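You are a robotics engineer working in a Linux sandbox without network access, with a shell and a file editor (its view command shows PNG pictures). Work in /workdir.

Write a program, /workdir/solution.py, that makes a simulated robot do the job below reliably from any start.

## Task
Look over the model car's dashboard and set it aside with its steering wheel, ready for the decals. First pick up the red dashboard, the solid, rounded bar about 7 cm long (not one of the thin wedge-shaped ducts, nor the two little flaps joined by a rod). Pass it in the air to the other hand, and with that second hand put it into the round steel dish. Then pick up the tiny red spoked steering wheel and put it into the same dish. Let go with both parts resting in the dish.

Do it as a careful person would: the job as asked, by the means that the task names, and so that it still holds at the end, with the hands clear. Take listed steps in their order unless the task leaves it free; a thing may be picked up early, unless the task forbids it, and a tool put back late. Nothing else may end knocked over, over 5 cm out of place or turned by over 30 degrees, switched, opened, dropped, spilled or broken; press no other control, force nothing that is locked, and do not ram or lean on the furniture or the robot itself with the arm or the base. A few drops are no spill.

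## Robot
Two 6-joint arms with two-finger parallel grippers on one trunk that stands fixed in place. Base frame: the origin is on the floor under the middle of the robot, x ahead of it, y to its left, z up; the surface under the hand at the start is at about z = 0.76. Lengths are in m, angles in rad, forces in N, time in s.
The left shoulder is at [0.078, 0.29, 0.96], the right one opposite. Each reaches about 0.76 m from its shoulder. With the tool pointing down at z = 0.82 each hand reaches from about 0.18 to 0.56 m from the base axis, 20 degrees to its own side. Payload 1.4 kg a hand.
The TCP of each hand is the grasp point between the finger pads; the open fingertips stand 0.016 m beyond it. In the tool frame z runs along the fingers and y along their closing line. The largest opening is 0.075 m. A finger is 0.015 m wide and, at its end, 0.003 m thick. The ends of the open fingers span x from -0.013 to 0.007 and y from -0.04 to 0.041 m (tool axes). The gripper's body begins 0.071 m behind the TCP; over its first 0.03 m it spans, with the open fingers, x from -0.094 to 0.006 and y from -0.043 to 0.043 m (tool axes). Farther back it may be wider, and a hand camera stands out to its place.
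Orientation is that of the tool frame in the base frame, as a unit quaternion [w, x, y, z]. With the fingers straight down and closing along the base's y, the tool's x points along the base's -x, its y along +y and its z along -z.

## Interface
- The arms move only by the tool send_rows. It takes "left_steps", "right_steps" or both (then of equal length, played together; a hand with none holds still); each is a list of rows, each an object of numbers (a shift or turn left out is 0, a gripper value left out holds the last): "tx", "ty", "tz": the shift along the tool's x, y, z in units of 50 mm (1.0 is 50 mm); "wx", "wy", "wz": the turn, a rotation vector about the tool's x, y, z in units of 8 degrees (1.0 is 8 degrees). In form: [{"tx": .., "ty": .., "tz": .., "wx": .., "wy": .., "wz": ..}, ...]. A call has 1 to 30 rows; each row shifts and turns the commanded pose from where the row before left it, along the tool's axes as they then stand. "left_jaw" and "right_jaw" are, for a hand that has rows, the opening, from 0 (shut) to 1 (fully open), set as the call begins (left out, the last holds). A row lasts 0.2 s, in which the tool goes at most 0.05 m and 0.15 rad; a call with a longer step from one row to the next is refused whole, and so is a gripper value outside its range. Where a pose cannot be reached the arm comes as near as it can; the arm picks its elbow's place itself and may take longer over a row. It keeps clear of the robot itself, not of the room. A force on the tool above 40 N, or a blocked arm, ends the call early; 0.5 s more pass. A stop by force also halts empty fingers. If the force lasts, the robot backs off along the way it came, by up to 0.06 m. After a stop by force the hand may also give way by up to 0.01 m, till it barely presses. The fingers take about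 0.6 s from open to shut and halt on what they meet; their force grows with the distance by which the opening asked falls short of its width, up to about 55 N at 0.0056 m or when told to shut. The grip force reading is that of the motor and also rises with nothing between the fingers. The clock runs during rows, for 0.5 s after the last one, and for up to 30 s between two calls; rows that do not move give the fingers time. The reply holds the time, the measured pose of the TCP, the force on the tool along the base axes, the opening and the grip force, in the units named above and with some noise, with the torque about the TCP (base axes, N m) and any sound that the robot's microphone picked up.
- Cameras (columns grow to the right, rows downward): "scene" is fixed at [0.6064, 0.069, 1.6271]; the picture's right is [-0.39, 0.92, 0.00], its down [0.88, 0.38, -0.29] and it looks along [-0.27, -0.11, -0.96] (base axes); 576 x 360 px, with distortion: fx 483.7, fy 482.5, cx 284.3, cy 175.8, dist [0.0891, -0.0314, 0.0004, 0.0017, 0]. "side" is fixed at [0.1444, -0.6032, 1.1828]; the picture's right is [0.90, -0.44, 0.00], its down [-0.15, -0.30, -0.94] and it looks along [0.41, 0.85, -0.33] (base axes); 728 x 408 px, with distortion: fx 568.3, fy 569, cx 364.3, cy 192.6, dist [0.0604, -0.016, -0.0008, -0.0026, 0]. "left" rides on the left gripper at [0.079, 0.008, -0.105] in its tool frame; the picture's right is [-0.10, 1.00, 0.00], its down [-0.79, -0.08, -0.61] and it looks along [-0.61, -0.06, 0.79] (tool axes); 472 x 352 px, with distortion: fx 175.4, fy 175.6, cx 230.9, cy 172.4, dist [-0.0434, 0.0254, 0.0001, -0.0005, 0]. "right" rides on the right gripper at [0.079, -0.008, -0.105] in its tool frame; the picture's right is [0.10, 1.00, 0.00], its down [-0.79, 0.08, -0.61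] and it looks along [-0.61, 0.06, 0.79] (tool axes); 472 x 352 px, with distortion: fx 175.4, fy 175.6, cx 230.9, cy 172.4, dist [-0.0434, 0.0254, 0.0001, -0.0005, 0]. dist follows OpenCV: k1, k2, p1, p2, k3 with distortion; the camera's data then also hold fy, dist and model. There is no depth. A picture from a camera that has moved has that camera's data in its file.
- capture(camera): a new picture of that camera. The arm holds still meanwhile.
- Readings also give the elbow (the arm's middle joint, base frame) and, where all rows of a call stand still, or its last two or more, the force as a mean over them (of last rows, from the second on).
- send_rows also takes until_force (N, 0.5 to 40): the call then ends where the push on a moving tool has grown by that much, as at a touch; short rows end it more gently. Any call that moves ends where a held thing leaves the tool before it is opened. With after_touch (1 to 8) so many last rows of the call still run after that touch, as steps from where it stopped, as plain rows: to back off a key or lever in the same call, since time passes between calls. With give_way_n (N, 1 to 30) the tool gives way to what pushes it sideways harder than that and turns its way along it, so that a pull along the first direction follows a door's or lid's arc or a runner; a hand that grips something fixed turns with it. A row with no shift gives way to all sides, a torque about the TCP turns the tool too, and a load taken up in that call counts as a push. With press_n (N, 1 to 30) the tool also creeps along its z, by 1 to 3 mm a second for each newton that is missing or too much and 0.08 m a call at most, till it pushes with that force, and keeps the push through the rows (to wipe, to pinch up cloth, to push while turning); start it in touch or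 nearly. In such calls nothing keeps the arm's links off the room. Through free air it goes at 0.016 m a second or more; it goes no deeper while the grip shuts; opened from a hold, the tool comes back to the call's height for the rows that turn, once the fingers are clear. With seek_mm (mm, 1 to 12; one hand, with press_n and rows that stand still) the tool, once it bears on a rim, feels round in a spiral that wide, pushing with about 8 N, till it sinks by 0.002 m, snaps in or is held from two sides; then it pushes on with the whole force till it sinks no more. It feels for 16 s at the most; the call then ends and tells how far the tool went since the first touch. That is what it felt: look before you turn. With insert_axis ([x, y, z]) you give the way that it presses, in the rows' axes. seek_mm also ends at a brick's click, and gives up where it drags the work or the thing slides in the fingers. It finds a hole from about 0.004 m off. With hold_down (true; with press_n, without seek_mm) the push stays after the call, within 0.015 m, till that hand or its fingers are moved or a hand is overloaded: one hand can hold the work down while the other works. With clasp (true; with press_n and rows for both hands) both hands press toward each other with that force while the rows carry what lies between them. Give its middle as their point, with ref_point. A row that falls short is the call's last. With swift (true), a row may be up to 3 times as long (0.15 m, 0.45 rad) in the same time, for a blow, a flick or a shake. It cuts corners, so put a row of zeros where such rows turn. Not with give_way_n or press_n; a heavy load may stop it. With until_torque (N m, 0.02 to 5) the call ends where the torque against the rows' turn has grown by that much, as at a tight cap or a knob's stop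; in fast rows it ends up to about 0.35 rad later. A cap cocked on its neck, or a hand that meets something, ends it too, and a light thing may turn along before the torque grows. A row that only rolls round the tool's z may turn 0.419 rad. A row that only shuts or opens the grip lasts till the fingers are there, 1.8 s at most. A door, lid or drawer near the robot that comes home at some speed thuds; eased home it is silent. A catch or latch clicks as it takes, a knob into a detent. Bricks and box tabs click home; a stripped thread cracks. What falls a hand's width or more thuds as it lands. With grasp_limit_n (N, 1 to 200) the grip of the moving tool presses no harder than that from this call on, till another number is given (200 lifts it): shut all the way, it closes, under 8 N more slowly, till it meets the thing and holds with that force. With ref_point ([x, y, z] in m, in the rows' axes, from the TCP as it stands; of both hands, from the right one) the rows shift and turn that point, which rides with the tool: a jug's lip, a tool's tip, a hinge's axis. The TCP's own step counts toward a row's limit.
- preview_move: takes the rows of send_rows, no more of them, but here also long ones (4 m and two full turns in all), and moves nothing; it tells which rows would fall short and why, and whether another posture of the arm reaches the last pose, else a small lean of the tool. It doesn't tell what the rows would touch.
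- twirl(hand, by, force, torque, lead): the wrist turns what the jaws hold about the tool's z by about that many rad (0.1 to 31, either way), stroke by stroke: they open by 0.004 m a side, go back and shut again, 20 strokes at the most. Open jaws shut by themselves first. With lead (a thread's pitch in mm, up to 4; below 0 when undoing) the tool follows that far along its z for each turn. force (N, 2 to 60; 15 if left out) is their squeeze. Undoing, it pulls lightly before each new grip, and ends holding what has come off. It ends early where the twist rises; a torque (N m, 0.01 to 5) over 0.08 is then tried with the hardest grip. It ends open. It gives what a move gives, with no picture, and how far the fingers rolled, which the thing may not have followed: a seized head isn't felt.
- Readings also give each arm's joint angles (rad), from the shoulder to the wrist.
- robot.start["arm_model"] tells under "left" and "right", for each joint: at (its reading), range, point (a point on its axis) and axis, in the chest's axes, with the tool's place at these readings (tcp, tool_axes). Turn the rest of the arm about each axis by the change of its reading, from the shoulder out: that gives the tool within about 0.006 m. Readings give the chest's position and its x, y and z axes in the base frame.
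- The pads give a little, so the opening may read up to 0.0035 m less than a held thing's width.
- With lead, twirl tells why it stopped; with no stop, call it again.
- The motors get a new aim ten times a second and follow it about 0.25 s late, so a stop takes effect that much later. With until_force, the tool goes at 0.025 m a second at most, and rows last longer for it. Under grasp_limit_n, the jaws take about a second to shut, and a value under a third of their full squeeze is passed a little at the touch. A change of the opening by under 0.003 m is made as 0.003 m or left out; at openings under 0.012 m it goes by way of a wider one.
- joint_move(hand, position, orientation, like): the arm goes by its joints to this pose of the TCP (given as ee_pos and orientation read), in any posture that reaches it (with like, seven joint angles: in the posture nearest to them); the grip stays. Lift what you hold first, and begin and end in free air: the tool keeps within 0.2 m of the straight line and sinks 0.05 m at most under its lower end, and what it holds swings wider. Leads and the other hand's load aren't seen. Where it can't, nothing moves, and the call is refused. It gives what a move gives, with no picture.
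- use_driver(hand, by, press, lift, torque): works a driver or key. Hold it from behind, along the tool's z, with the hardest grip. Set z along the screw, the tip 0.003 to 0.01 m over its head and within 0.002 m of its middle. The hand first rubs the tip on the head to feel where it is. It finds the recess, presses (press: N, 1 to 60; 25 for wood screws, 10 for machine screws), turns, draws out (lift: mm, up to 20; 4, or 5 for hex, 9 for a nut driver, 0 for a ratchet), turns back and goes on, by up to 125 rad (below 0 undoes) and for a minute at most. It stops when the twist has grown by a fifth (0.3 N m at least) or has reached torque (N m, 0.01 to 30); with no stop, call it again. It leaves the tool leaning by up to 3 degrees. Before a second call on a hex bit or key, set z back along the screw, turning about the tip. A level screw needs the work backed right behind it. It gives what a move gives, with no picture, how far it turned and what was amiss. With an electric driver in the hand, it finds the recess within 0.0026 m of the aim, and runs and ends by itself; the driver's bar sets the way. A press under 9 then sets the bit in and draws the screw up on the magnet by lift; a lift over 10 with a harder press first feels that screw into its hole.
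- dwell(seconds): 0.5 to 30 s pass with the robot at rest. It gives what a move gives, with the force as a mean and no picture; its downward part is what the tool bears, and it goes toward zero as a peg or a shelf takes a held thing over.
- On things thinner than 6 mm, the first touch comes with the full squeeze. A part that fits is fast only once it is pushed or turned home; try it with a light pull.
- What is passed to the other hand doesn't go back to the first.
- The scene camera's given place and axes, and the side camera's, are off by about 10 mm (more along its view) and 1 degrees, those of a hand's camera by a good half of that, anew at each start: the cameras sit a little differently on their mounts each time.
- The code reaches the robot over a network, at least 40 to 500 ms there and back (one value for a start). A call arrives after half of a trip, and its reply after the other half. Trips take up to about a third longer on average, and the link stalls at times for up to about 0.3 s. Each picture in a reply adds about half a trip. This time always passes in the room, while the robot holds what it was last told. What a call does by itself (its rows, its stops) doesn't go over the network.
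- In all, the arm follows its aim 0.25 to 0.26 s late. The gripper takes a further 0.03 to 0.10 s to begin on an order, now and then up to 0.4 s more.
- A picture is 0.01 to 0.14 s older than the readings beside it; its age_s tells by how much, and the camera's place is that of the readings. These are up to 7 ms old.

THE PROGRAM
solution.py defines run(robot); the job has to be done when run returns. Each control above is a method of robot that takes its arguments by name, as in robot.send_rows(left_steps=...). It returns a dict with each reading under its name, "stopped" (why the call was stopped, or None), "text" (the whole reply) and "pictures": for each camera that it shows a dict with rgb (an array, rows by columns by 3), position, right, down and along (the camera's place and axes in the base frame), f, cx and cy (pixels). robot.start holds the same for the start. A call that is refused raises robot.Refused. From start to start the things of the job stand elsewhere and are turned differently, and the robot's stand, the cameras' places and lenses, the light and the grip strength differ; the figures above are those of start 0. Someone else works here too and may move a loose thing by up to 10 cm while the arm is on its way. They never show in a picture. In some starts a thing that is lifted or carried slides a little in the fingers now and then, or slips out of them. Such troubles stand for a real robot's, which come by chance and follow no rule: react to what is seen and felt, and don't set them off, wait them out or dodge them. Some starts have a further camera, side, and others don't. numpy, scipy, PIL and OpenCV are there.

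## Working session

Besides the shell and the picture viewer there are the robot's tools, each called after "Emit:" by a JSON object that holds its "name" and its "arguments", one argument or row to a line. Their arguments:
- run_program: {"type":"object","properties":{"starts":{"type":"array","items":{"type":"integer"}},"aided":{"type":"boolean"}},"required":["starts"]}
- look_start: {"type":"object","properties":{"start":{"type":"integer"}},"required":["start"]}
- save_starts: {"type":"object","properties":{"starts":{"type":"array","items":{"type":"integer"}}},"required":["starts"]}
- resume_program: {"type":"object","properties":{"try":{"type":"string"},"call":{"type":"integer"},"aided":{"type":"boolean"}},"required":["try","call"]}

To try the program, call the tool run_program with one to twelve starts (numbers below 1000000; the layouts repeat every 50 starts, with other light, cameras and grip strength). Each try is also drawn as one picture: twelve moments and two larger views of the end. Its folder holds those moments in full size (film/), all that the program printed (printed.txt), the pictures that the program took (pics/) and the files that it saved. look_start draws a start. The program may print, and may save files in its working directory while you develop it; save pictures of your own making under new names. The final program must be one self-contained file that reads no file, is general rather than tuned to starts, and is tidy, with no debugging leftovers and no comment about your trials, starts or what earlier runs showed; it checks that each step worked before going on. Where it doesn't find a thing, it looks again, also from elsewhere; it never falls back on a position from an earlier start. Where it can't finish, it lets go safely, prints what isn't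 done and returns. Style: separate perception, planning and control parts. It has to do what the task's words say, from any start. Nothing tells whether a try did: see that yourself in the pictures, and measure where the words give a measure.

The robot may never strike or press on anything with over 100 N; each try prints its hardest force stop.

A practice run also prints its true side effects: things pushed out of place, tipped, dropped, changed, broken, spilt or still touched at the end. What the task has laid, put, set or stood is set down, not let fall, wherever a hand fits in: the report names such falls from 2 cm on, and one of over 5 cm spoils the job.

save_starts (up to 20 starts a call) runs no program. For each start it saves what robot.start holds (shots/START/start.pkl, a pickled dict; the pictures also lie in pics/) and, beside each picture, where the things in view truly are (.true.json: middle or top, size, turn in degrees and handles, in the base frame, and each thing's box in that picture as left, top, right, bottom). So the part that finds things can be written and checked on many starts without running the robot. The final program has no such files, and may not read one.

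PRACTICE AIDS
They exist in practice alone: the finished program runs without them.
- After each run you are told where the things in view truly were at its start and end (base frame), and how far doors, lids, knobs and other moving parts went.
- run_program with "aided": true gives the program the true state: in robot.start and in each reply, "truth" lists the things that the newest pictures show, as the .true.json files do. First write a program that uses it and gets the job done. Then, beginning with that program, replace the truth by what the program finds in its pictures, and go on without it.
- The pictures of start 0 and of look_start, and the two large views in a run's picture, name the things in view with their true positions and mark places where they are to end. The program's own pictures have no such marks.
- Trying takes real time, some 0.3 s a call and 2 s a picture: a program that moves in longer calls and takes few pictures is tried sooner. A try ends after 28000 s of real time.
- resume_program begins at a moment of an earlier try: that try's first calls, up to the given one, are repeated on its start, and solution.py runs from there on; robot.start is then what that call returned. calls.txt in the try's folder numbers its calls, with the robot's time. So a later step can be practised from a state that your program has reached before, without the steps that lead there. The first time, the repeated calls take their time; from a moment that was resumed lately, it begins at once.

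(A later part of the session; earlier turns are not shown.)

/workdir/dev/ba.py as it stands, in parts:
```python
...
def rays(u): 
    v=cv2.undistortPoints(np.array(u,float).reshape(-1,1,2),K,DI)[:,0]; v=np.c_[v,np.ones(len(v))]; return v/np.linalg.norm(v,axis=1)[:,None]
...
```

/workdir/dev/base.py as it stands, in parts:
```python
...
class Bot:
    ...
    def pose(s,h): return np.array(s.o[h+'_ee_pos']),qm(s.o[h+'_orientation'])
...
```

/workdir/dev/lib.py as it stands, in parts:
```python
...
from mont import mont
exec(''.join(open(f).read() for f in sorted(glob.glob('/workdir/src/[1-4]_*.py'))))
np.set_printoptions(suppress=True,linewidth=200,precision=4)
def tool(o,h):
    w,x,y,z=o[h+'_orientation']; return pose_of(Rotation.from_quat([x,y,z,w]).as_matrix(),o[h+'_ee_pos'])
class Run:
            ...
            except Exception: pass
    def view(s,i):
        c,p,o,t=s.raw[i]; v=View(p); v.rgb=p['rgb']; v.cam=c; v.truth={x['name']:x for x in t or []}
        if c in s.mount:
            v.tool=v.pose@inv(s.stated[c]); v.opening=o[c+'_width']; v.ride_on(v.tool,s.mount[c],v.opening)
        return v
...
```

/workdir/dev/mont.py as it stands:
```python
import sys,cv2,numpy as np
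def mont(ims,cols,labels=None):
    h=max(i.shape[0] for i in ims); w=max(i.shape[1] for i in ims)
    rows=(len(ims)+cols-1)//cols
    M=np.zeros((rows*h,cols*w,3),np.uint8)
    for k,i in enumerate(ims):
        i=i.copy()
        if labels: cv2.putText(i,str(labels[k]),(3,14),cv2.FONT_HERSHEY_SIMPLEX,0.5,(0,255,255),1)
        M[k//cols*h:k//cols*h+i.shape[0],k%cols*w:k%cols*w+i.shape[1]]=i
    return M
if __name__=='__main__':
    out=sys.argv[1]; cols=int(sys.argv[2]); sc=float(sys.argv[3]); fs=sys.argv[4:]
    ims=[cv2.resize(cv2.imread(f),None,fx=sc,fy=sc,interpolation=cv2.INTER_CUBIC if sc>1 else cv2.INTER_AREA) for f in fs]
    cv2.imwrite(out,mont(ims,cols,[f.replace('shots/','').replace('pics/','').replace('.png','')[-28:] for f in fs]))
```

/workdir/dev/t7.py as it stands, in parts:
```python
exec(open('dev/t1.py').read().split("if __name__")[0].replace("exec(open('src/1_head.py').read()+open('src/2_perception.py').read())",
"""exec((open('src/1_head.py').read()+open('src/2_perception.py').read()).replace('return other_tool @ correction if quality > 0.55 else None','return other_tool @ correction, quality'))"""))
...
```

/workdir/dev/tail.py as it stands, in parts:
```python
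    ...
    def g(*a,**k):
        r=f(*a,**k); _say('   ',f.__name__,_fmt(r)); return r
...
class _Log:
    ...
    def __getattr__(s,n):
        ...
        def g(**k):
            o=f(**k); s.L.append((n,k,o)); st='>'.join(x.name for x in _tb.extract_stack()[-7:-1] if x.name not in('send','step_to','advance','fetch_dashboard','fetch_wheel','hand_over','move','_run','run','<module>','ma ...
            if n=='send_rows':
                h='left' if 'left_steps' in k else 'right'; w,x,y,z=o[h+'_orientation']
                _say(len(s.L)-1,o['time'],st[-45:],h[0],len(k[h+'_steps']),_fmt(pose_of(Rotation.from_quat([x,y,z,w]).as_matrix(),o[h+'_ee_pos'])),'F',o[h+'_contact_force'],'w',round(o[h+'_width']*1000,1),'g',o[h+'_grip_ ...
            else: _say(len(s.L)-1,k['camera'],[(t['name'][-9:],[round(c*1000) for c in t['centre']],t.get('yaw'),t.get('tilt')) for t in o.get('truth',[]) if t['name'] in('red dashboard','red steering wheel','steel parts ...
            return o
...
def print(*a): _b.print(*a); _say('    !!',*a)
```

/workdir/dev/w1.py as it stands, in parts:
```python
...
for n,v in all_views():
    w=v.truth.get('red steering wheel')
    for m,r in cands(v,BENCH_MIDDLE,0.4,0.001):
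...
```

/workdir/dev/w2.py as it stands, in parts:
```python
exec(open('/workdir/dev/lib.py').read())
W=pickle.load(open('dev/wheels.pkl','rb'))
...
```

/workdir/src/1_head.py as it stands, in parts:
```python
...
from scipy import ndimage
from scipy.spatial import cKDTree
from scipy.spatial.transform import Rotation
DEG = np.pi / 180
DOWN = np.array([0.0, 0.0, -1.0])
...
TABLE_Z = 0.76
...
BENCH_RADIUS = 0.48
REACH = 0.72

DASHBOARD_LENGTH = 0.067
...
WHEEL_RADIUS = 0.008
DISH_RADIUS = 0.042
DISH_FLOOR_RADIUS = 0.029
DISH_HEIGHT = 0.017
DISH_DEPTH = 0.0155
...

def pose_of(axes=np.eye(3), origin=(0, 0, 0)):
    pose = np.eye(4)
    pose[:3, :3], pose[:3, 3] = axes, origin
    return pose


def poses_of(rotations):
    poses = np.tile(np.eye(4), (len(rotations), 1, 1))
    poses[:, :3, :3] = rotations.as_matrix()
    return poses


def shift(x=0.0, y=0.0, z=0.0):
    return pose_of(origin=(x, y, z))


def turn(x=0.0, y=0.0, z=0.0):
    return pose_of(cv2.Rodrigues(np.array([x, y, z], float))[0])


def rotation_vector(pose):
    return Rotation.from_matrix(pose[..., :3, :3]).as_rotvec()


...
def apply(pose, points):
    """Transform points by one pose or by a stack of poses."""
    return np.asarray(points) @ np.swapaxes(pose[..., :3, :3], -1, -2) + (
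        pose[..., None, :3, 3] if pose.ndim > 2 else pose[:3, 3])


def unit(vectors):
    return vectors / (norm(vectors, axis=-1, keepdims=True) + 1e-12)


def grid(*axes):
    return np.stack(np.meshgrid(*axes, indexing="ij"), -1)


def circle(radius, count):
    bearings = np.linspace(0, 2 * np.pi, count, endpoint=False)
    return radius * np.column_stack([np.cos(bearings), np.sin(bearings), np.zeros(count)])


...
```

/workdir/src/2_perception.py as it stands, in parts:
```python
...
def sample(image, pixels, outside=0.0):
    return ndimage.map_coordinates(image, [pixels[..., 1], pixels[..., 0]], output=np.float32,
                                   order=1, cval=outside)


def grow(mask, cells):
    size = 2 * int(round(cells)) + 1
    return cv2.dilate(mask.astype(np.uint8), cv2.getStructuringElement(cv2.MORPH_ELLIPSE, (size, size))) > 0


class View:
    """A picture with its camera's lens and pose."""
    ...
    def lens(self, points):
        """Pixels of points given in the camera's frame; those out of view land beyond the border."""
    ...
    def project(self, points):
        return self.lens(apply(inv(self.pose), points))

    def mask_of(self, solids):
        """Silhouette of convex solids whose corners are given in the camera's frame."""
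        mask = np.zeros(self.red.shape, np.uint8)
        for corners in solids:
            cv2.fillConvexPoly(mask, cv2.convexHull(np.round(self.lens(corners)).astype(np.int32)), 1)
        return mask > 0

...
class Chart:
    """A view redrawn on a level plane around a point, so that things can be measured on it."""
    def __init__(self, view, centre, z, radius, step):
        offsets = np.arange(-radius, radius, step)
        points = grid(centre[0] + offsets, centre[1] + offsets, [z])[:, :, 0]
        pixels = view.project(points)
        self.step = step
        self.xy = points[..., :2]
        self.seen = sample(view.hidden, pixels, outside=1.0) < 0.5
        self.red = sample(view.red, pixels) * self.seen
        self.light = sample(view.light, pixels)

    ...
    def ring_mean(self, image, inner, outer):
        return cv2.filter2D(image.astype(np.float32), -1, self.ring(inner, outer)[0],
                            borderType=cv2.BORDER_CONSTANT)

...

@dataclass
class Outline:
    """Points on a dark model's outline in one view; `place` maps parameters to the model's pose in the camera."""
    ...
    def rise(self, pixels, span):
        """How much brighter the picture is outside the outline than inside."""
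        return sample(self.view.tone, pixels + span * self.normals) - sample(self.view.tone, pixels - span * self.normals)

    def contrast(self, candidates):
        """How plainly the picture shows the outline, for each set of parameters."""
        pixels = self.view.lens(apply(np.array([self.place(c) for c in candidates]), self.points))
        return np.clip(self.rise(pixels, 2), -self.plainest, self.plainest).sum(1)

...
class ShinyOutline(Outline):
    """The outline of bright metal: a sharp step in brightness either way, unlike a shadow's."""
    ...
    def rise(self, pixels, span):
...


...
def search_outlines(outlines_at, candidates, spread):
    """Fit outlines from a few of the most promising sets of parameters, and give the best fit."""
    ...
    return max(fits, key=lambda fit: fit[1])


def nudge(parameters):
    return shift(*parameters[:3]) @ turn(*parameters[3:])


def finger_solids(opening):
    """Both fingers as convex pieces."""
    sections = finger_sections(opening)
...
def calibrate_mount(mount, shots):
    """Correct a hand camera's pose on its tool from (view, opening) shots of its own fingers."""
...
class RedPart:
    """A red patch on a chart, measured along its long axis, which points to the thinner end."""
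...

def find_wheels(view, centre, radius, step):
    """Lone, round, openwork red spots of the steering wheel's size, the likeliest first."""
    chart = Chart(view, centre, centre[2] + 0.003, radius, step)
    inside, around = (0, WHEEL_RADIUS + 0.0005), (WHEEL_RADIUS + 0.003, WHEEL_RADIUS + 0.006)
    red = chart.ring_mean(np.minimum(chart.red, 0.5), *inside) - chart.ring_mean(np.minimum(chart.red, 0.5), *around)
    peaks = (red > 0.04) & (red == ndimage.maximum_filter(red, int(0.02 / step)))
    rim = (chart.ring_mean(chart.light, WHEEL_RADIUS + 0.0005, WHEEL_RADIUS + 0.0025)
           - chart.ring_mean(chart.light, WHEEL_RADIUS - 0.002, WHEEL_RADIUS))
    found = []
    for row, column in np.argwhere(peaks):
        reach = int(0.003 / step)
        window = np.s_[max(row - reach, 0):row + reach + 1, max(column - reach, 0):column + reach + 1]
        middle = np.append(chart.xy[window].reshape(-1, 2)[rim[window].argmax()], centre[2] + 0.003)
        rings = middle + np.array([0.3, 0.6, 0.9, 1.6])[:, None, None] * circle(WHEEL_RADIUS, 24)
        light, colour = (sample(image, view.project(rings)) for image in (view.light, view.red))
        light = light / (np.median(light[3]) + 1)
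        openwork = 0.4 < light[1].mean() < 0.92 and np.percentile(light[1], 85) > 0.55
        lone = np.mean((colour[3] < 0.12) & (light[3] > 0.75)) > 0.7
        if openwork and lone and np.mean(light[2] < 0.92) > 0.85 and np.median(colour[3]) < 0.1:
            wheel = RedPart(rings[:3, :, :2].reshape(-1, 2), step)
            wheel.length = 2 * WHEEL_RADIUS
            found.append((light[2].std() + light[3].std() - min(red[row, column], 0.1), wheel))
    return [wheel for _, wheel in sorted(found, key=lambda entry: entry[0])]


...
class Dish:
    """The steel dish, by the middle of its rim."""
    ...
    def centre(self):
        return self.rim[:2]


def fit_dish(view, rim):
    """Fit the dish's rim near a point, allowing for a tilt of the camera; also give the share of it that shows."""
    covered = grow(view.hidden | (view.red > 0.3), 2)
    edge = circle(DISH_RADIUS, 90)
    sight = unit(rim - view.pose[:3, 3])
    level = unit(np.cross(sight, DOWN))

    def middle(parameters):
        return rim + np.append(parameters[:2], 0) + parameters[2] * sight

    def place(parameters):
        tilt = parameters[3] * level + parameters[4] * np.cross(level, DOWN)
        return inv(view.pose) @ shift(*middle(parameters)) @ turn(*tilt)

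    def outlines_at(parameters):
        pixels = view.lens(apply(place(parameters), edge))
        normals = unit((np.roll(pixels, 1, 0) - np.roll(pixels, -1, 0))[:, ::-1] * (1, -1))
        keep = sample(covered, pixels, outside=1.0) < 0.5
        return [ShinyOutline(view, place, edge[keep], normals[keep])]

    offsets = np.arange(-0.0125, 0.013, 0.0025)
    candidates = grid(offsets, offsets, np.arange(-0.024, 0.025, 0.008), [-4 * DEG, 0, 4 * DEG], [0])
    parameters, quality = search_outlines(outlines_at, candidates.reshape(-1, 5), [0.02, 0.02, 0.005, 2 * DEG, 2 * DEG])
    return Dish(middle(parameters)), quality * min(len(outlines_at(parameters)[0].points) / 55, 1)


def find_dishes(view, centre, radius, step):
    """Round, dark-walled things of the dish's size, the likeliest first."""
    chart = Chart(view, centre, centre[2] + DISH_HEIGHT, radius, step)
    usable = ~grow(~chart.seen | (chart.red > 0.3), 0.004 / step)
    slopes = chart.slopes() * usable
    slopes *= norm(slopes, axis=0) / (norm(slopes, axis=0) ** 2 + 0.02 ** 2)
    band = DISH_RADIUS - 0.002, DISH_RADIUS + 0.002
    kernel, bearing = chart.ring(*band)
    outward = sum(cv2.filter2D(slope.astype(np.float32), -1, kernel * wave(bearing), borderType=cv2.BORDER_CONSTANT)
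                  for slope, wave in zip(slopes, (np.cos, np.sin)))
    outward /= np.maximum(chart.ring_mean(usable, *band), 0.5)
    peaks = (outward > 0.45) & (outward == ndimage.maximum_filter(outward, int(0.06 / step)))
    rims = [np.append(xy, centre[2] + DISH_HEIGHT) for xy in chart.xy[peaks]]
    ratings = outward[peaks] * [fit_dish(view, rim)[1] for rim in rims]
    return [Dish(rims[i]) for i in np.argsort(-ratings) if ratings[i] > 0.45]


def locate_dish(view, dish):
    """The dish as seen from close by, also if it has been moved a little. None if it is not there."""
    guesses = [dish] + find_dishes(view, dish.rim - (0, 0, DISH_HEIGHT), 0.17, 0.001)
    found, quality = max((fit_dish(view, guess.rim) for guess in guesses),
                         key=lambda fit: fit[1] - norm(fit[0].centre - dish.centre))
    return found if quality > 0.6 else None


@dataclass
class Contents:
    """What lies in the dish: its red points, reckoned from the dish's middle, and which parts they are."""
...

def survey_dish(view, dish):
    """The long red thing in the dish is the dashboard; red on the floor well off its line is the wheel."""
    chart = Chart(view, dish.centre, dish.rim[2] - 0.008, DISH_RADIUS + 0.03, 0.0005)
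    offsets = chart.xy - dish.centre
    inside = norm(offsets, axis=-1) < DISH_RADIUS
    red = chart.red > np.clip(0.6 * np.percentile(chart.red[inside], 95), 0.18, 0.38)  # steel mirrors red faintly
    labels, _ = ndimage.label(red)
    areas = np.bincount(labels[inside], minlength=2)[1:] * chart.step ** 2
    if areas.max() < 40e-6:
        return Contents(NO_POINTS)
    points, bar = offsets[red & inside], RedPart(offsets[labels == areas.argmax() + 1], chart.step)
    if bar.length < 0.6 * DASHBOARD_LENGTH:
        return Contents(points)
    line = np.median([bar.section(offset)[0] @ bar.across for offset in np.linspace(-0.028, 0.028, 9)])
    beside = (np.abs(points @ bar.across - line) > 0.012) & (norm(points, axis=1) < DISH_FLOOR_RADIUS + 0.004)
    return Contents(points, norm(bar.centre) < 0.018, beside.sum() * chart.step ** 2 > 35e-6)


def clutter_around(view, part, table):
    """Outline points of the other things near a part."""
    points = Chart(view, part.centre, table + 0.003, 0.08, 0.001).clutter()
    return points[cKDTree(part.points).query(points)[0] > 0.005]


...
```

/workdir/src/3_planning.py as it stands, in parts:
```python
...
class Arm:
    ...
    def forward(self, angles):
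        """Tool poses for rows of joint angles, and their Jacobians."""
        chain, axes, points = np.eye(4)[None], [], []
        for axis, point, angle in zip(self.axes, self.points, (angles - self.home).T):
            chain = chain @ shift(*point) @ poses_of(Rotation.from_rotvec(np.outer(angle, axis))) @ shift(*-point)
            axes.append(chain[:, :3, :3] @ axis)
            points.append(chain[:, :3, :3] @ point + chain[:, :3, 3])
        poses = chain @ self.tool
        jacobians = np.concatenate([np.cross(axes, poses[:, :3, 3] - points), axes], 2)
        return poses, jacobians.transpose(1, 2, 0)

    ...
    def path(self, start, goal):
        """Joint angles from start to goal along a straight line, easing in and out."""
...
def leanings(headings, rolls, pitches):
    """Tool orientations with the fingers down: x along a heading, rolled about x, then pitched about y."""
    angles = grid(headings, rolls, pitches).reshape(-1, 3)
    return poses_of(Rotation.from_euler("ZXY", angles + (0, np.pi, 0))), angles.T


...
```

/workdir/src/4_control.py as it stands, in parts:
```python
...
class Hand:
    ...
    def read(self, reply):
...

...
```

```bash
cd /workdir && cat > dev/ed.py <<'EOF'
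def sub(f,old,new):
    p='/workdir/src/'+{1:'1_head.py',2:'2_perception.py',3:'3_planning.py',4:'4_control.py'}[f]; s=open(p).read()
    assert s.count(old)==1,(s.count(old),old); open(p,'w').write(s.replace(old,new))
def between(f,a,b,new):
    p='/workdir/src/'+{1:'1_head.py',2:'2_perception.py',3:'3_planning.py',4:'4_control.py'}[f]; s=open(p).read()
    assert s.count(a)==1,(s.count(a),a); i=s.index(a); j=s.index(b,i) if b else len(s); open(p,'w').write(s[:i]+new+s[j:])
EOF
python - <<'EOF'
exec(open('/workdir/dev/ed.py').read())
sub(2,'''        self.step = step
        self.xy = points[..., :2]
        self.seen = sample(view.hidden, pixels, outside=1.0) < 0.5
''','''        rays = view.pose[:3, 3] - points
        resolved = norm(rays, axis=-1) ** 2 < COARSEST_PIXEL * view.focal[0] * rays[..., 2]
        self.step = step
        self.xy = points[..., :2]
        self.seen = resolved & (sample(view.hidden, pixels, outside=1.0) < 0.5)
''')
sub(1,'''REACH = 0.72
''','''BENCH_NEAREST_X = 0.25
REACH = 0.72
COARSEST_PIXEL = 0.005
''')
between(2,'def find_wheels','@dataclass\nclass Dish','''def find_wheels(view, centre, radius, step):
    """Lone, round, openwork red spots of the steering wheel's size, the likeliest first."""
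    chart = Chart(view, centre, centre[2] + 0.003, radius, step)
    inside, around = (0, WHEEL_RADIUS + 0.0005), (WHEEL_RADIUS + 0.003, WHEEL_RADIUS + 0.006)
    red = chart.ring_mean(np.minimum(chart.red, 0.5), *inside) - chart.ring_mean(np.minimum(chart.red, 0.5), *around)
    rings = np.array([0.6, 0.9, 1.3, 1.6])[:, None, None] * circle(WHEEL_RADIUS, 32)
    offsets = np.linspace(-0.004, 0.004, 17)
    found = []
    for x, y in chart.xy[(red > 0.04) & (red == ndimage.maximum_filter(red, int(0.02 / step)))]:
        points = grid(x + offsets, y + offsets, [centre[2] + 0.003]).reshape(-1, 1, 1, 3) + rings
        tones = sample(view.tone, view.project(points))
        best = np.sort(tones[:, 2] - tones[:, 1])[:, :20].sum(1).argmax()
        spokes, rim, ground, _ = tones[best]
        faint, typical, plain = np.maximum(np.percentile(ground - rim, [10, 50, 75]), 0)
        roundness = faint / (plain + 0.04)
        openness = np.percentile(spokes - rim, 85) / (typical + 0.02)
        lone = np.percentile(sample(view.red, view.project(points[best, 3])), 92) < 0.15
        if lone and roundness > 0.25 and openness > -0.6:
            found.append((roundness + min(openness, 0), RedPart(points[best, :2, :, :2].reshape(-1, 2), step)))
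    return [wheel for _, wheel in sorted(found, key=lambda entry: -entry[0])]


''')
between(2,'def fit_dish','def find_dishes','''def fit_dish(view, rim):
    """Fit the dish's outline near a point, allowing for a tilt of the camera; also give the share that shows."""
    covered = grow(view.hidden | (view.red > 0.3), 2)
    edges = np.stack([circle(DISH_RADIUS, 90), circle(DISH_FLOOR_RADIUS + 0.001, 90) - (0, 0, DISH_HEIGHT)])
    sight = unit(rim - view.pose[:3, 3])
    level = unit(np.cross(sight, DOWN))

    def middle(parameters):
        return rim + np.append(parameters[:2], 0) + parameters[2] * sight

    def place(parameters):
        tilt = parameters[3] * level + parameters[4] * np.cross(level, DOWN)
        return inv(view.pose) @ shift(*middle(parameters)) @ turn(*tilt)

    def outlines_at(parameters):
        in_camera = apply(place(parameters), edges)
        pixels = view.lens(in_camera)
        normals = unit((np.roll(pixels, 1, 1) - np.roll(pixels, -1, 1))[..., ::-1] * (1, -1))
        keep = sample(covered, pixels, outside=1.0) < 0.5
        keep[1] &= sample(grow(view.mask_of(in_camera[:1]), 2), pixels[1]) < 0.5  # the foot shows in flat views
        return [ShinyOutline(view, place, edges[keep], normals[keep])]

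    offsets = np.arange(-0.0125, 0.013, 0.0025)
    candidates = grid(offsets, offsets, np.arange(-0.024, 0.025, 0.008), [-4 * DEG, 0, 4 * DEG], [0])
    parameters, quality = search_outlines(outlines_at, candidates.reshape(-1, 5), [0.02, 0.02, 0.005, 2 * DEG, 2 * DEG])
    return Dish(middle(parameters)), quality * min(len(outlines_at(parameters)[0].points) / 55, 1)


''')
between(2,'def locate_dish','@dataclass\nclass Contents','''def locate_dish(view, dish):
    """The dish as seen from close by, also if it has been moved a little. None if it is not there."""
    guesses = [dish] + find_dishes(view, dish.rim - (0, 0, DISH_HEIGHT), 0.17, 0.001)
    fits = [fit_dish(view, guess.rim) for guess in guesses if norm(guess.centre - dish.centre) < 0.14]
    fits = [fit for fit in fits if fit[1] > 0.6 and abs(fit[0].rim[2] - DISH_HEIGHT - TABLE_Z) < 0.028]
    return max(fits, key=lambda fit: fit[1] - norm(fit[0].centre - dish.centre))[0] if fits else None


''')
between(2,'def survey_dish','def clutter_around','''def survey_dish(view, dish):
    """The long red thing in the dish is the dashboard; a red spot on the floor beside it is the wheel's hub."""
    chart = Chart(view, dish.centre, dish.rim[2] - 0.008, DISH_RADIUS + 0.03, 0.0005)
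    offsets = chart.xy - dish.centre
    inside = norm(offsets, axis=-1) < DISH_RADIUS
    red = chart.red > np.clip(0.6 * np.percentile(chart.red[inside], 95), 0.18, 0.38)  # steel mirrors red faintly
    labels, _ = ndimage.label(grow(~grow(~red, 0.0015 / chart.step), 0.0015 / chart.step))
    largest = labels == np.bincount(labels[inside], minlength=2)[1:].argmax() + 1
    bar = RedPart(offsets[largest], chart.step) if largest[inside].any() else None
    if bar is None or bar.length < 0.6 * DASHBOARD_LENGTH:
        return Contents(offsets[red & inside])
    free = ~grow(largest, 0.002 / chart.step)
    hub = (chart.ring_mean(chart.red * free, 0, 0.003)
           - chart.ring_mean(chart.red * free, 0.005, 0.01) / np.maximum(chart.ring_mean(free, 0.005, 0.01), 0.1))
    hub = hub[norm(offsets, axis=-1) < DISH_FLOOR_RADIUS].max()
    return Contents(offsets[red & inside], norm(bar.centre) < 0.018, hub)


''')
EOF
sed -i 's/if len(shots\[c\])==1: s.stated\[c\]=.*/pass/' dev/lib.py
python - <<'EOF'
s=open('/workdir/dev/lib.py').read()
a=s.index('        s.L=L='); b=s.index('    def view')
s=s[:a]+'''        s.L=L=pickle.load(open(f+'/log.pkl','rb')); o=L[0][2]; s.raw={}
        shots={c:[(View(o['pictures'][c]),o[c+'_width'])] for c in('left','right')}
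        s.stated={c:inv(tool(o,c))@shots[c][0][0].pose for c in shots}
        for i,(n,k,r) in enumerate(L):
            if 'left_width' in r: o=r
            if n=='capture':
                c=k['camera']; p=r['pictures'][c]; s.raw[i]=(c,p,o,r.get('truth'))
                if c in shots and len(shots[c])<2 and o[c+'_width']<0.03: shots[c].append((View(p),o[c+'_width']))
        import os
        if os.path.exists(f+'/mount2.pkl'): s.mount=pickle.load(open(f+'/mount2.pkl','rb'))
        else:
            s.mount={c:calibrate_mount(s.stated[c],shots[c])[0] for c in shots}
            pickle.dump(s.mount,open(f+'/mount2.pkl','wb'))
'''+s[b:]
open('/workdir/dev/lib.py','w').write(s)
EOF
cat > dev/c1.py <<'EOF'
exec(open('/workdir/dev/lib.py').read())
import re
# replay locate_dish / survey_dish on the views in which the program used them
for r in sys.argv[1:]:
    R=Run('runs/'+r); n=0; todo={}
    for l in open(f'runs/{r}/trace.txt'):
        if l[0].isdigit(): n=int(l.split()[0])
        elif 'locate_dish' in l: todo[n]=False
        elif 'survey_dish' in l: todo[n]=True
    for i,sv in todo.items():
        v=R.view(i); t=v.truth['steel parts dish']['centre']; g=Dish(np.array([t[0]+.005,t[1]-.005,.777])); d=locate_dish(v,g)
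        el=np.degrees(np.arcsin(unit(v.pose[:3,3]-g.rim)[2]))
        w=v.truth.get('red steering wheel',{'centre':[9,9]})['centre']
        if d is None: print(r,i,f'el{el:.0f}',None,fit_dish(v,g.rim)[1]); continue
        c=survey_dish(v,d) if sv else None
        print(r,i,f'el{el:.0f}',((d.rim-[*t[:2],.777])*1000).round(0),round(fit_dish(v,d.rim)[1],2),(c.dashboard,round(float(c.wheel),2),norm(np.subtract(w[:2],t[:2]))<.04) if c else '')
EOF
python dev/c1.py 008_start0 008_start1 008_start2 008_start3 007_start4 | sed 's/np.\(True\|False\)_/\1/g'
```

```text
008_start0 75 el68 [7. 8. 3.] 0.99 
008_start0 78 el63 [6. 8. 2.] 0.99 
008_start0 94 el60 [5. 8. 2.] 0.99 
008_start0 98 el64 [5. 8. 3.] 0.99 
008_start0 113 el60 [5. 9. 1.] 0.99 
008_start0 118 el78 [3. 9. 3.] 0.86 (True, 0.07, False)
008_start0 150 el32 [0. 2. 0.] 0.84 
008_start0 154 el25 [-1.  3. -1.] 0.76 
008_start0 167 el19 [-2.  4. -2.] 0.71 
008_start0 173 el68 [-5.  8.  2.] 1.0 (True, 0.59, True)
008_start1 105 el50 [ -2. -10. -11.] 0.9 
008_start1 108 el40 [  0. -11. -13.] 0.86 
008_start1 117 el33 [  2. -10. -14.] 0.9 
008_start1 123 el68 [ -2. -12.  -7.] 0.93 (True, 0.07, False)
008_start1 168 el28 [-5. -6. -8.] 0.78 
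008_start1 172 el23 [ 2.  1. -7.] 0.73 
008_start1 183 el19 None 0.0
008_start1 189 el74 [ -3. -13.  -4.] 0.93 (True, 0.38, True)
008_start1 205 el61 [ -2. -14.   7.] 0.97 (True, 0.43, True)
008_start2 185 el55 [  3. -11. -12.] 0.86 
008_start2 188 el48 [  5. -10. -14.] 0.82 
008_start2 191 el42 [  5.  -9. -13.] 0.74 
008_start2 201 el37 [  7.  -7. -15.] 0.78 
008_start2 208 el74 [ 5. -9. -8.] 0.87 (True, 0.06, False)
008_start2 266 el71 [ -3.   4. -14.] 1.0 (True, 0.04, False)
008_start2 337 el67 [ -3.   4. -15.] 1.0 (True, 0.04, False)
008_start2 384 el26 None 0.2972972972972973
008_start2 388 el21 None 0.32142857142857145
008_start2 397 el18 None 0.5
008_start2 402 el27 None 0.0
008_start2 412 el30 None 0.49514563106796117
008_start2 417 el26 None 0.3142857142857143
008_start2 421 el20 None 0.2753623188405797
008_start2 431 el17 None 0.0
008_start2 436 el26 None 0.0
008_start2 446 el30 [ -3.  -5. -14.] 0.64 
008_start2 452 el27 None 0.27906976744186046
008_start2 455 el21 None 0.33241852487135504
008_start2 461 el24 None 0.328125
008_start2 466 el22 None 0.3336898395721925
008_start2 471 el16 None 0.4639730639730639
008_start2 481 el16 None 0.4098181818181818
008_start3 79 el64 [-1. -4.  3.] 1.0 
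008_start3 82 el60 [-2. -2.  2.] 0.99 
008_start3 93 el59 [-3. -1.  1.] 0.99 
008_start3 98 el75 [-1. -2.  7.] 0.93 (True, 0.06, False)
008_start3 131 el32 [-4.  2.  1.] 0.89 
008_start3 134 el25 [-4.  2.  0.] 0.75 
008_start3 146 el20 [ 2. 13. -4.] 0.67 
008_start3 152 el76 [ 0. -2.  7.] 0.97 (True, 0.41, True)
008_start3 182 el71 [2. 5. 4.] 1.0 (True, 0.33, True)
008_start3 224 el43 [-10.   2.   2.] 0.76 (False, 0.0, True)
008_start3 347 el71 [ -1. -23.  23.] 0.95 
008_start3 369 el73 None 0.5064935064935064
008_start3 383 el79 [ -3. -23.  21.] 0.92 (True, 0.63, True)
```

```bash
cd /workdir && python - <<'EOF'
exec(open('/workdir/dev/ed.py').read())
sub(2,'''        return rim + np.append(parameters[:2], 0) + parameters[2] * sight
''','''        return rim + parameters[:3] @ [level, np.cross(level, sight), sight]
''')
sub(2,'''    offsets = np.arange(-0.0125, 0.013, 0.0025)
    candidates = grid(offsets, offsets, np.arange(-0.024, 0.025, 0.008), [-4 * DEG, 0, 4 * DEG], [0])
''','''    offsets = np.linspace(-0.018, 0.018, 19)
    candidates = grid(offsets, offsets, np.linspace(-0.024, 0.024, 7), [-4 * DEG, 0, 4 * DEG], [0])
''')
EOF
time python dev/c1.py 008_start0 008_start1 008_start2 008_start3 | sed 's/np.\(True\|False\)_/\1/g' | grep -v "el[567]"
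```

```text
008_start0 150 el32 [ 0.  2. -0.] 0.83 
008_start0 154 el25 [-1.  3. -1.] 0.76 
008_start0 167 el19 [-2.  4. -2.] 0.71 
008_start1 108 el40 [  0. -11. -13.] 0.86 
008_start1 117 el33 [  2. -10. -14.] 0.88 
008_start1 168 el28 [-4. -6. -8.] 0.79 
008_start1 172 el23 [-5. -4. -9.] 0.74 
008_start1 183 el19 None 0.5866666666666667
008_start2 188 el48 [  5. -10. -14.] 0.82 
008_start2 191 el42 [  5.  -9. -13.] 0.74 
008_start2 201 el37 [  9.  -6. -16.] 0.78 
008_start2 384 el26 None 0.6636363636363637
008_start2 388 el21 None 0.5977011494252874
008_start2 397 el18 None 0.3486166007905138
008_start2 402 el27 None 0.0
008_start2 412 el30 [  9. -13. -24.] 0.76 
008_start2 417 el26 None 0.6213592233009708
008_start2 421 el20 None 0.5090909090909091
008_start2 431 el17 None 0.31343283582089554
008_start2 436 el26 None 0.0
008_start2 446 el30 [ -4.  -5. -14.] 0.72 
008_start2 452 el27 [ 14. -14. -27.] 0.54 
008_start2 455 el21 None 0.44034090909090906
008_start2 461 el24 [  3.  -4. -15.] 0.66 
008_start2 466 el22 [  6.  -4. -15.] 0.79 
008_start2 471 el16 None 0.47619047619047616
008_start2 481 el16 None 0.4421052631578947
008_start3 131 el32 [-4.  2.  1.] 0.88 
008_start3 134 el25 [-4.  2.  0.] 0.76 
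008_start3 146 el20 [ 3. 16. -5.] 0.66 
008_start3 224 el43 [-8.  2. -0.] 0.76 (False, 0.0, True)
real	1m59.168s
user	1m57.642s
sys	0m1.708s
```

```bash
cd /workdir && cat > dev/c2.py <<'EOF'
exec(open('/workdir/dev/lib.py').read())
ims=[];lab=[]
dz=float(sys.argv[1])
for a in sys.argv[2:]:
    r,I=a.split(':'); R=Run('runs/'+r)
    for i in map(int,I.split(',')):
        v=R.view(i); t=v.truth['steel parts dish']['centre']; d,q=fit_dish(v,np.array([*t[:2],.777+dz]))
        K=4; im=cv2.resize(v.rgb[...,::-1],None,fx=K,fy=K,interpolation=cv2.INTER_CUBIC); c=((v.project(d.rim)+.5)*K).astype(int)
        for P,col in((circle(DISH_RADIUS,50),(0,255,0)),(circle(.030,40)-(0,0,.017),(255,255,0))):
            for p in v.project(d.rim+P): cv2.circle(im,tuple(((p+.5)*K).astype(int)),1,col,-1)
        ims.append(im[c[1]-150:c[1]+130,c[0]-250:c[0]+250]); lab.append(f'{r}:{i} {q:.2f} {((d.rim-[*t[:2],.777])*1000).round()}')
cv2.imwrite('dev/m.png',mont(ims,3,lab))
EOF
python dev/c2.py -0.01 008_start2:446,417,421,452,431 008_start3:131,146 008_start0:150,167 008_start1:168,183,117
```

```text
(no output)
```

View /workdir/dev/m.png

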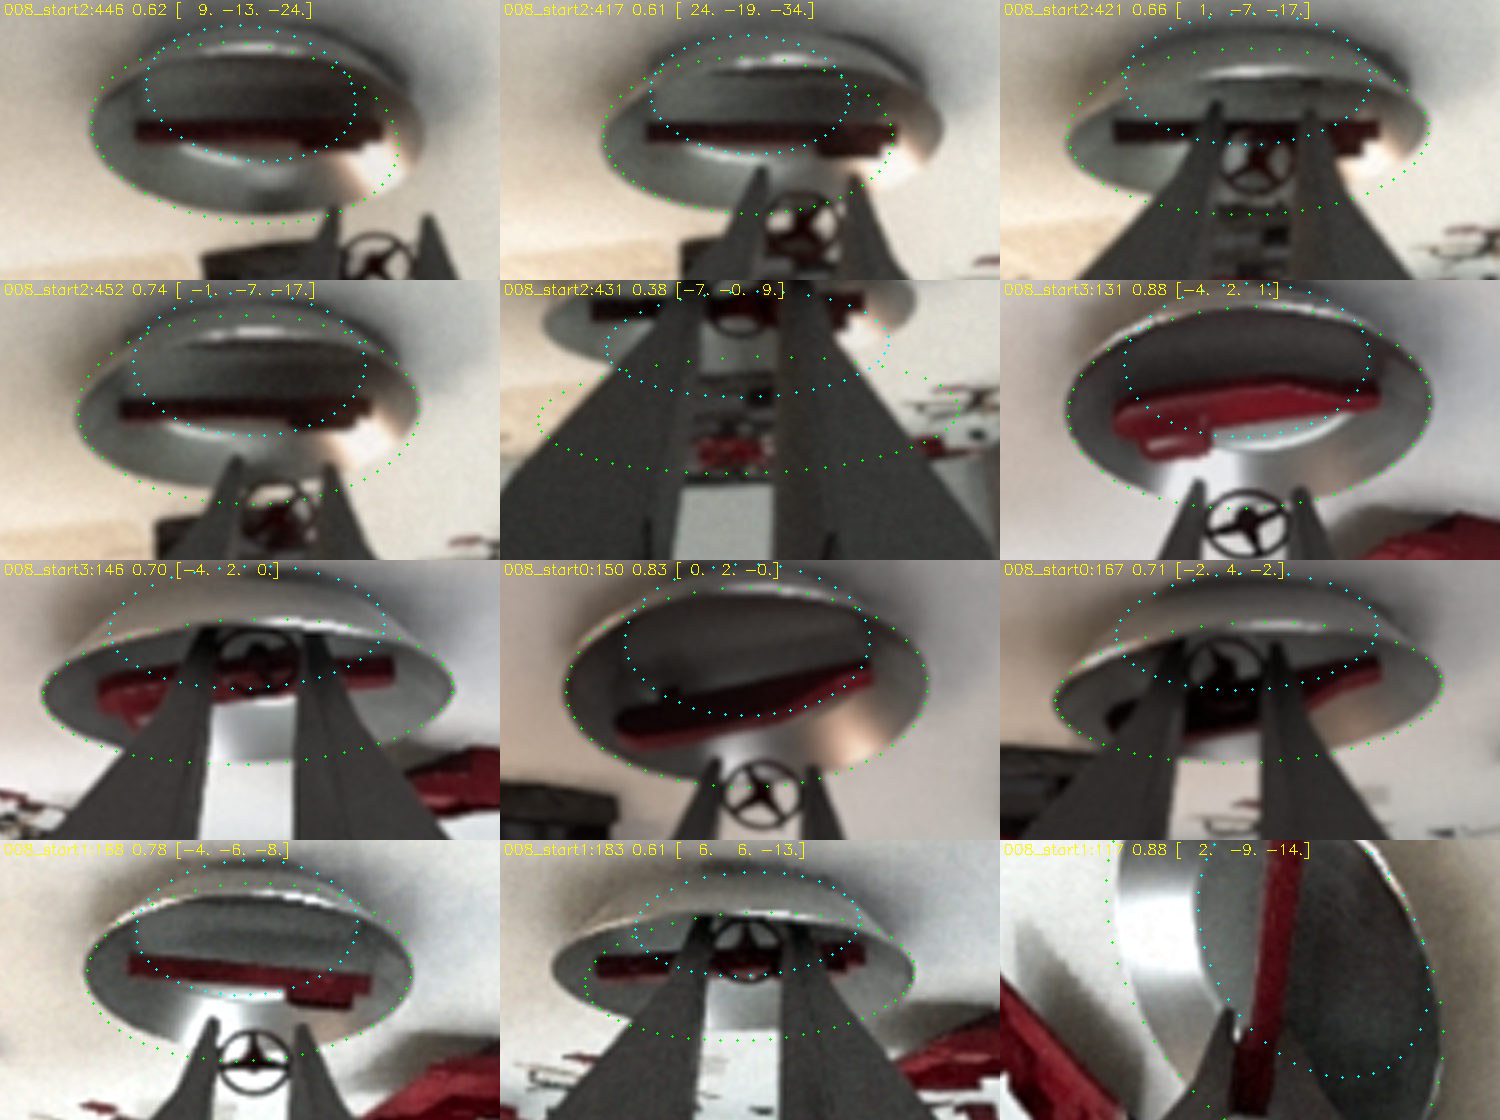

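```bash
cd /workdir && python - <<'EOF'
exec(open('/workdir/dev/ed.py').read())
between(1,'def pose_of','def shift','''def pose_of(axes=np.eye(3), origin=(0, 0, 0)):
    """A pose, or a stack of poses for a stack of axes."""
    pose = np.tile(np.eye(4), np.shape(axes)[:-2] + (1, 1))
    pose[..., :3, :3], pose[..., :3, 3] = axes, origin
    return pose


''')
sub(1,'''def rotation_vector''','''def nudge(parameters):
    """Poses from three shifts and a rotation vector each."""
    return pose_of(Rotation.from_rotvec(parameters[..., 3:]).as_matrix(), parameters[..., :3])


def rotation_vector''')
sub(2,'''def nudge(parameters):
    return shift(*parameters[:3]) @ turn(*parameters[3:])


''','')
sub(3,"poses_of(Rotation.from_rotvec(np.outer(angle, axis))) @ shift(*-point)","pose_of(Rotation.from_rotvec(np.outer(angle, axis)).as_matrix(), point) @ shift(*-point)")
sub(3,"chain = chain @ shift(*point) @ pose_of","chain = chain @ pose_of")
sub(3,'poses_of(Rotation.from_euler("ZXY", angles + (0, np.pi, 0)))','pose_of(Rotation.from_euler("ZXY", angles + (0, np.pi, 0)).as_matrix())')
sub(2,"apply(np.array([self.place(c) for c in candidates]), self.points))\n        return np.clip(self.rise(pixels, 2)","XX")
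between(2,"        pixels = self.view.lens(XX",", -self.plainest","        return np.clip(self.rise(self.pixels(candidates), 2)")
between(2,'    edges = np.stack([circle(DISH_RADIUS','    def outlines_at(parameters):\n        in_camera','''    edges = np.stack([circle(DISH_RADIUS, 90), circle(DISH_FOOT_RADIUS, 90) - (0, 0, DISH_HEIGHT)])
    sight = unit(rim - view.pose[:3, 3])
    level = unit(np.cross(sight, DOWN))
    freedoms = block_diag([level, np.cross(level, sight), sight], [level, np.cross(level, DOWN)])

    def place(parameters):
        return inv(view.pose) @ shift(*rim) @ nudge(parameters @ freedoms)

''')
between(2,'    offsets = np.linspace(-0.018, 0.018, 19)','def find_dishes','''    offsets = np.linspace(-0.018, 0.018, 15)
    candidates = grid(offsets, offsets, np.linspace(-0.024, 0.024, 7), np.linspace(-9, 9, 5) * DEG, [0])
    parameters, quality = search_outlines(outlines_at, candidates.reshape(-1, 5), [0.02, 0.02, 0.008] + [4 * DEG] * 2)
    return Dish(rim + (parameters @ freedoms)[:3]), quality * min(len(outlines_at(parameters)[0].points) / 55, 1)


''')
sub(1,'DISH_FLOOR_RADIUS = 0.029\n','DISH_FOOT_RADIUS = 0.032\nDISH_FLOOR_RADIUS = 0.029\n')
sub(1,'from scipy.spatial import cKDTree','from scipy.linalg import block_diag\nfrom scipy.spatial import cKDTree')
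sub(2,'''    hub = hub[norm(offsets, axis=-1) < DISH_FLOOR_RADIUS].max()
    return Contents(offsets[red & inside], norm(bar.centre) < 0.018, hub)
''','''    on_floor = norm(offsets, axis=-1) < DISH_FLOOR_RADIUS
    return Contents(offsets[red & inside], norm(bar.centre) < 0.018, hub[on_floor].max() > 0.18)
''')
EOF
time python dev/c1.py 008_start0 008_start1 008_start2 008_start3 | sed 's/np.\(True\|False\)_/\1/g' | cut -c10- | paste - - 
```

```text
0 75 el68 [7. 8. 3.] 0.99 	0 78 el63 [6. 8. 2.] 0.99 
0 94 el60 [5. 8. 2.] 0.99 	0 98 el64 [5. 8. 3.] 0.99 
0 113 el60 [5. 9. 2.] 0.99 	0 118 el78 [3. 9. 4.] 0.84 (True, 0.0, False)
0 150 el32 [0. 2. 0.] 0.81 	0 154 el25 [-1.  3. -1.] 0.59 
0 167 el19 [-1.  4. -2.] 0.66 	0 173 el68 [-5.  8.  2.] 1.0 (True, 1.0, True)
1 105 el50 [ -2. -10. -11.] 0.9 	1 108 el40 [  0. -11. -13.] 0.86 
1 117 el33 [  2.  -9. -14.] 0.77 	1 123 el68 [ -2. -12.  -7.] 0.93 (True, 0.0, False)
1 168 el28 [-5. -7. -8.] 0.79 	1 172 el23 [-5. -4. -9.] 0.65 
1 183 el19 [-1. -3. -8.] 0.6 	1 189 el74 [ -3. -13.  -4.] 0.93 (True, 1.0, True)
1 205 el61 [ -2. -14.   7.] 0.97 (True, 1.0, True)	2 185 el55 [  3. -11. -12.] 0.86 
2 188 el48 [  5. -10. -14.] 0.82 	2 191 el42 [  5.  -9. -13.] 0.68 
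2 201 el37 [  7.  -7. -15.] 0.79 	2 208 el74 [ 5. -9. -8.] 0.86 (True, 0.0, False)
2 266 el71 [ -3.   4. -14.] 1.0 (True, 0.0, False)	2 337 el67 [ -3.   4. -14.] 1.0 (True, 0.0, False)
2 384 el26 None 0.5142857142857142	2 388 el21 [  0.  -6. -17.] 0.68 
2 397 el18 None 0.49295774647887325	2 402 el27 None 0.0
2 412 el30 [ -3.  -5. -14.] 0.63 	2 417 el26 [ -1.  -8. -17.] 0.58 
2 421 el20 [  1.  -7. -18.] 0.71 	2 431 el17 None 0.41818181818181815
2 436 el26 None 0.0	2 446 el30 [ -3.  -5. -14.] 0.62 
2 452 el27 None 0.6607142857142857	2 455 el21 None 0.5370370370370371
2 461 el24 [  3.  -4. -16.] 0.74 	2 466 el22 [  6.  -4. -15.] 0.68 
2 471 el16 None 0.4725274725274725	2 481 el16 None 0.5901639344262295
3 79 el64 [-1. -4.  3.] 1.0 	3 82 el60 [-2. -2.  2.] 0.99 
3 93 el59 [-3. -1.  1.] 0.99 	3 98 el75 [-1. -2.  7.] 0.93 (True, 0.0, False)
3 131 el32 [-4.  2.  2.] 0.72 	3 134 el25 [ 5. 10. -1.] 0.79 
3 146 el20 [-4.  2.  0.] 0.72 	3 152 el76 [ 0. -2.  7.] 0.97 (True, 1.0, True)
3 182 el71 [2. 5. 4.] 1.0 (True, 1.0, True)	3 224 el43 [-10.   2.   2.] 0.77 (False, 0.0, True)
3 347 el71 [ -1. -23.  22.] 0.95 	3 369 el73 None 0.5783132530120482
3 383 el79 [ -3. -23.  21.] 0.92 (True, 1.0, True)	
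real	0m30.970s
user	0m29.521s
sys	0m1.652s
```

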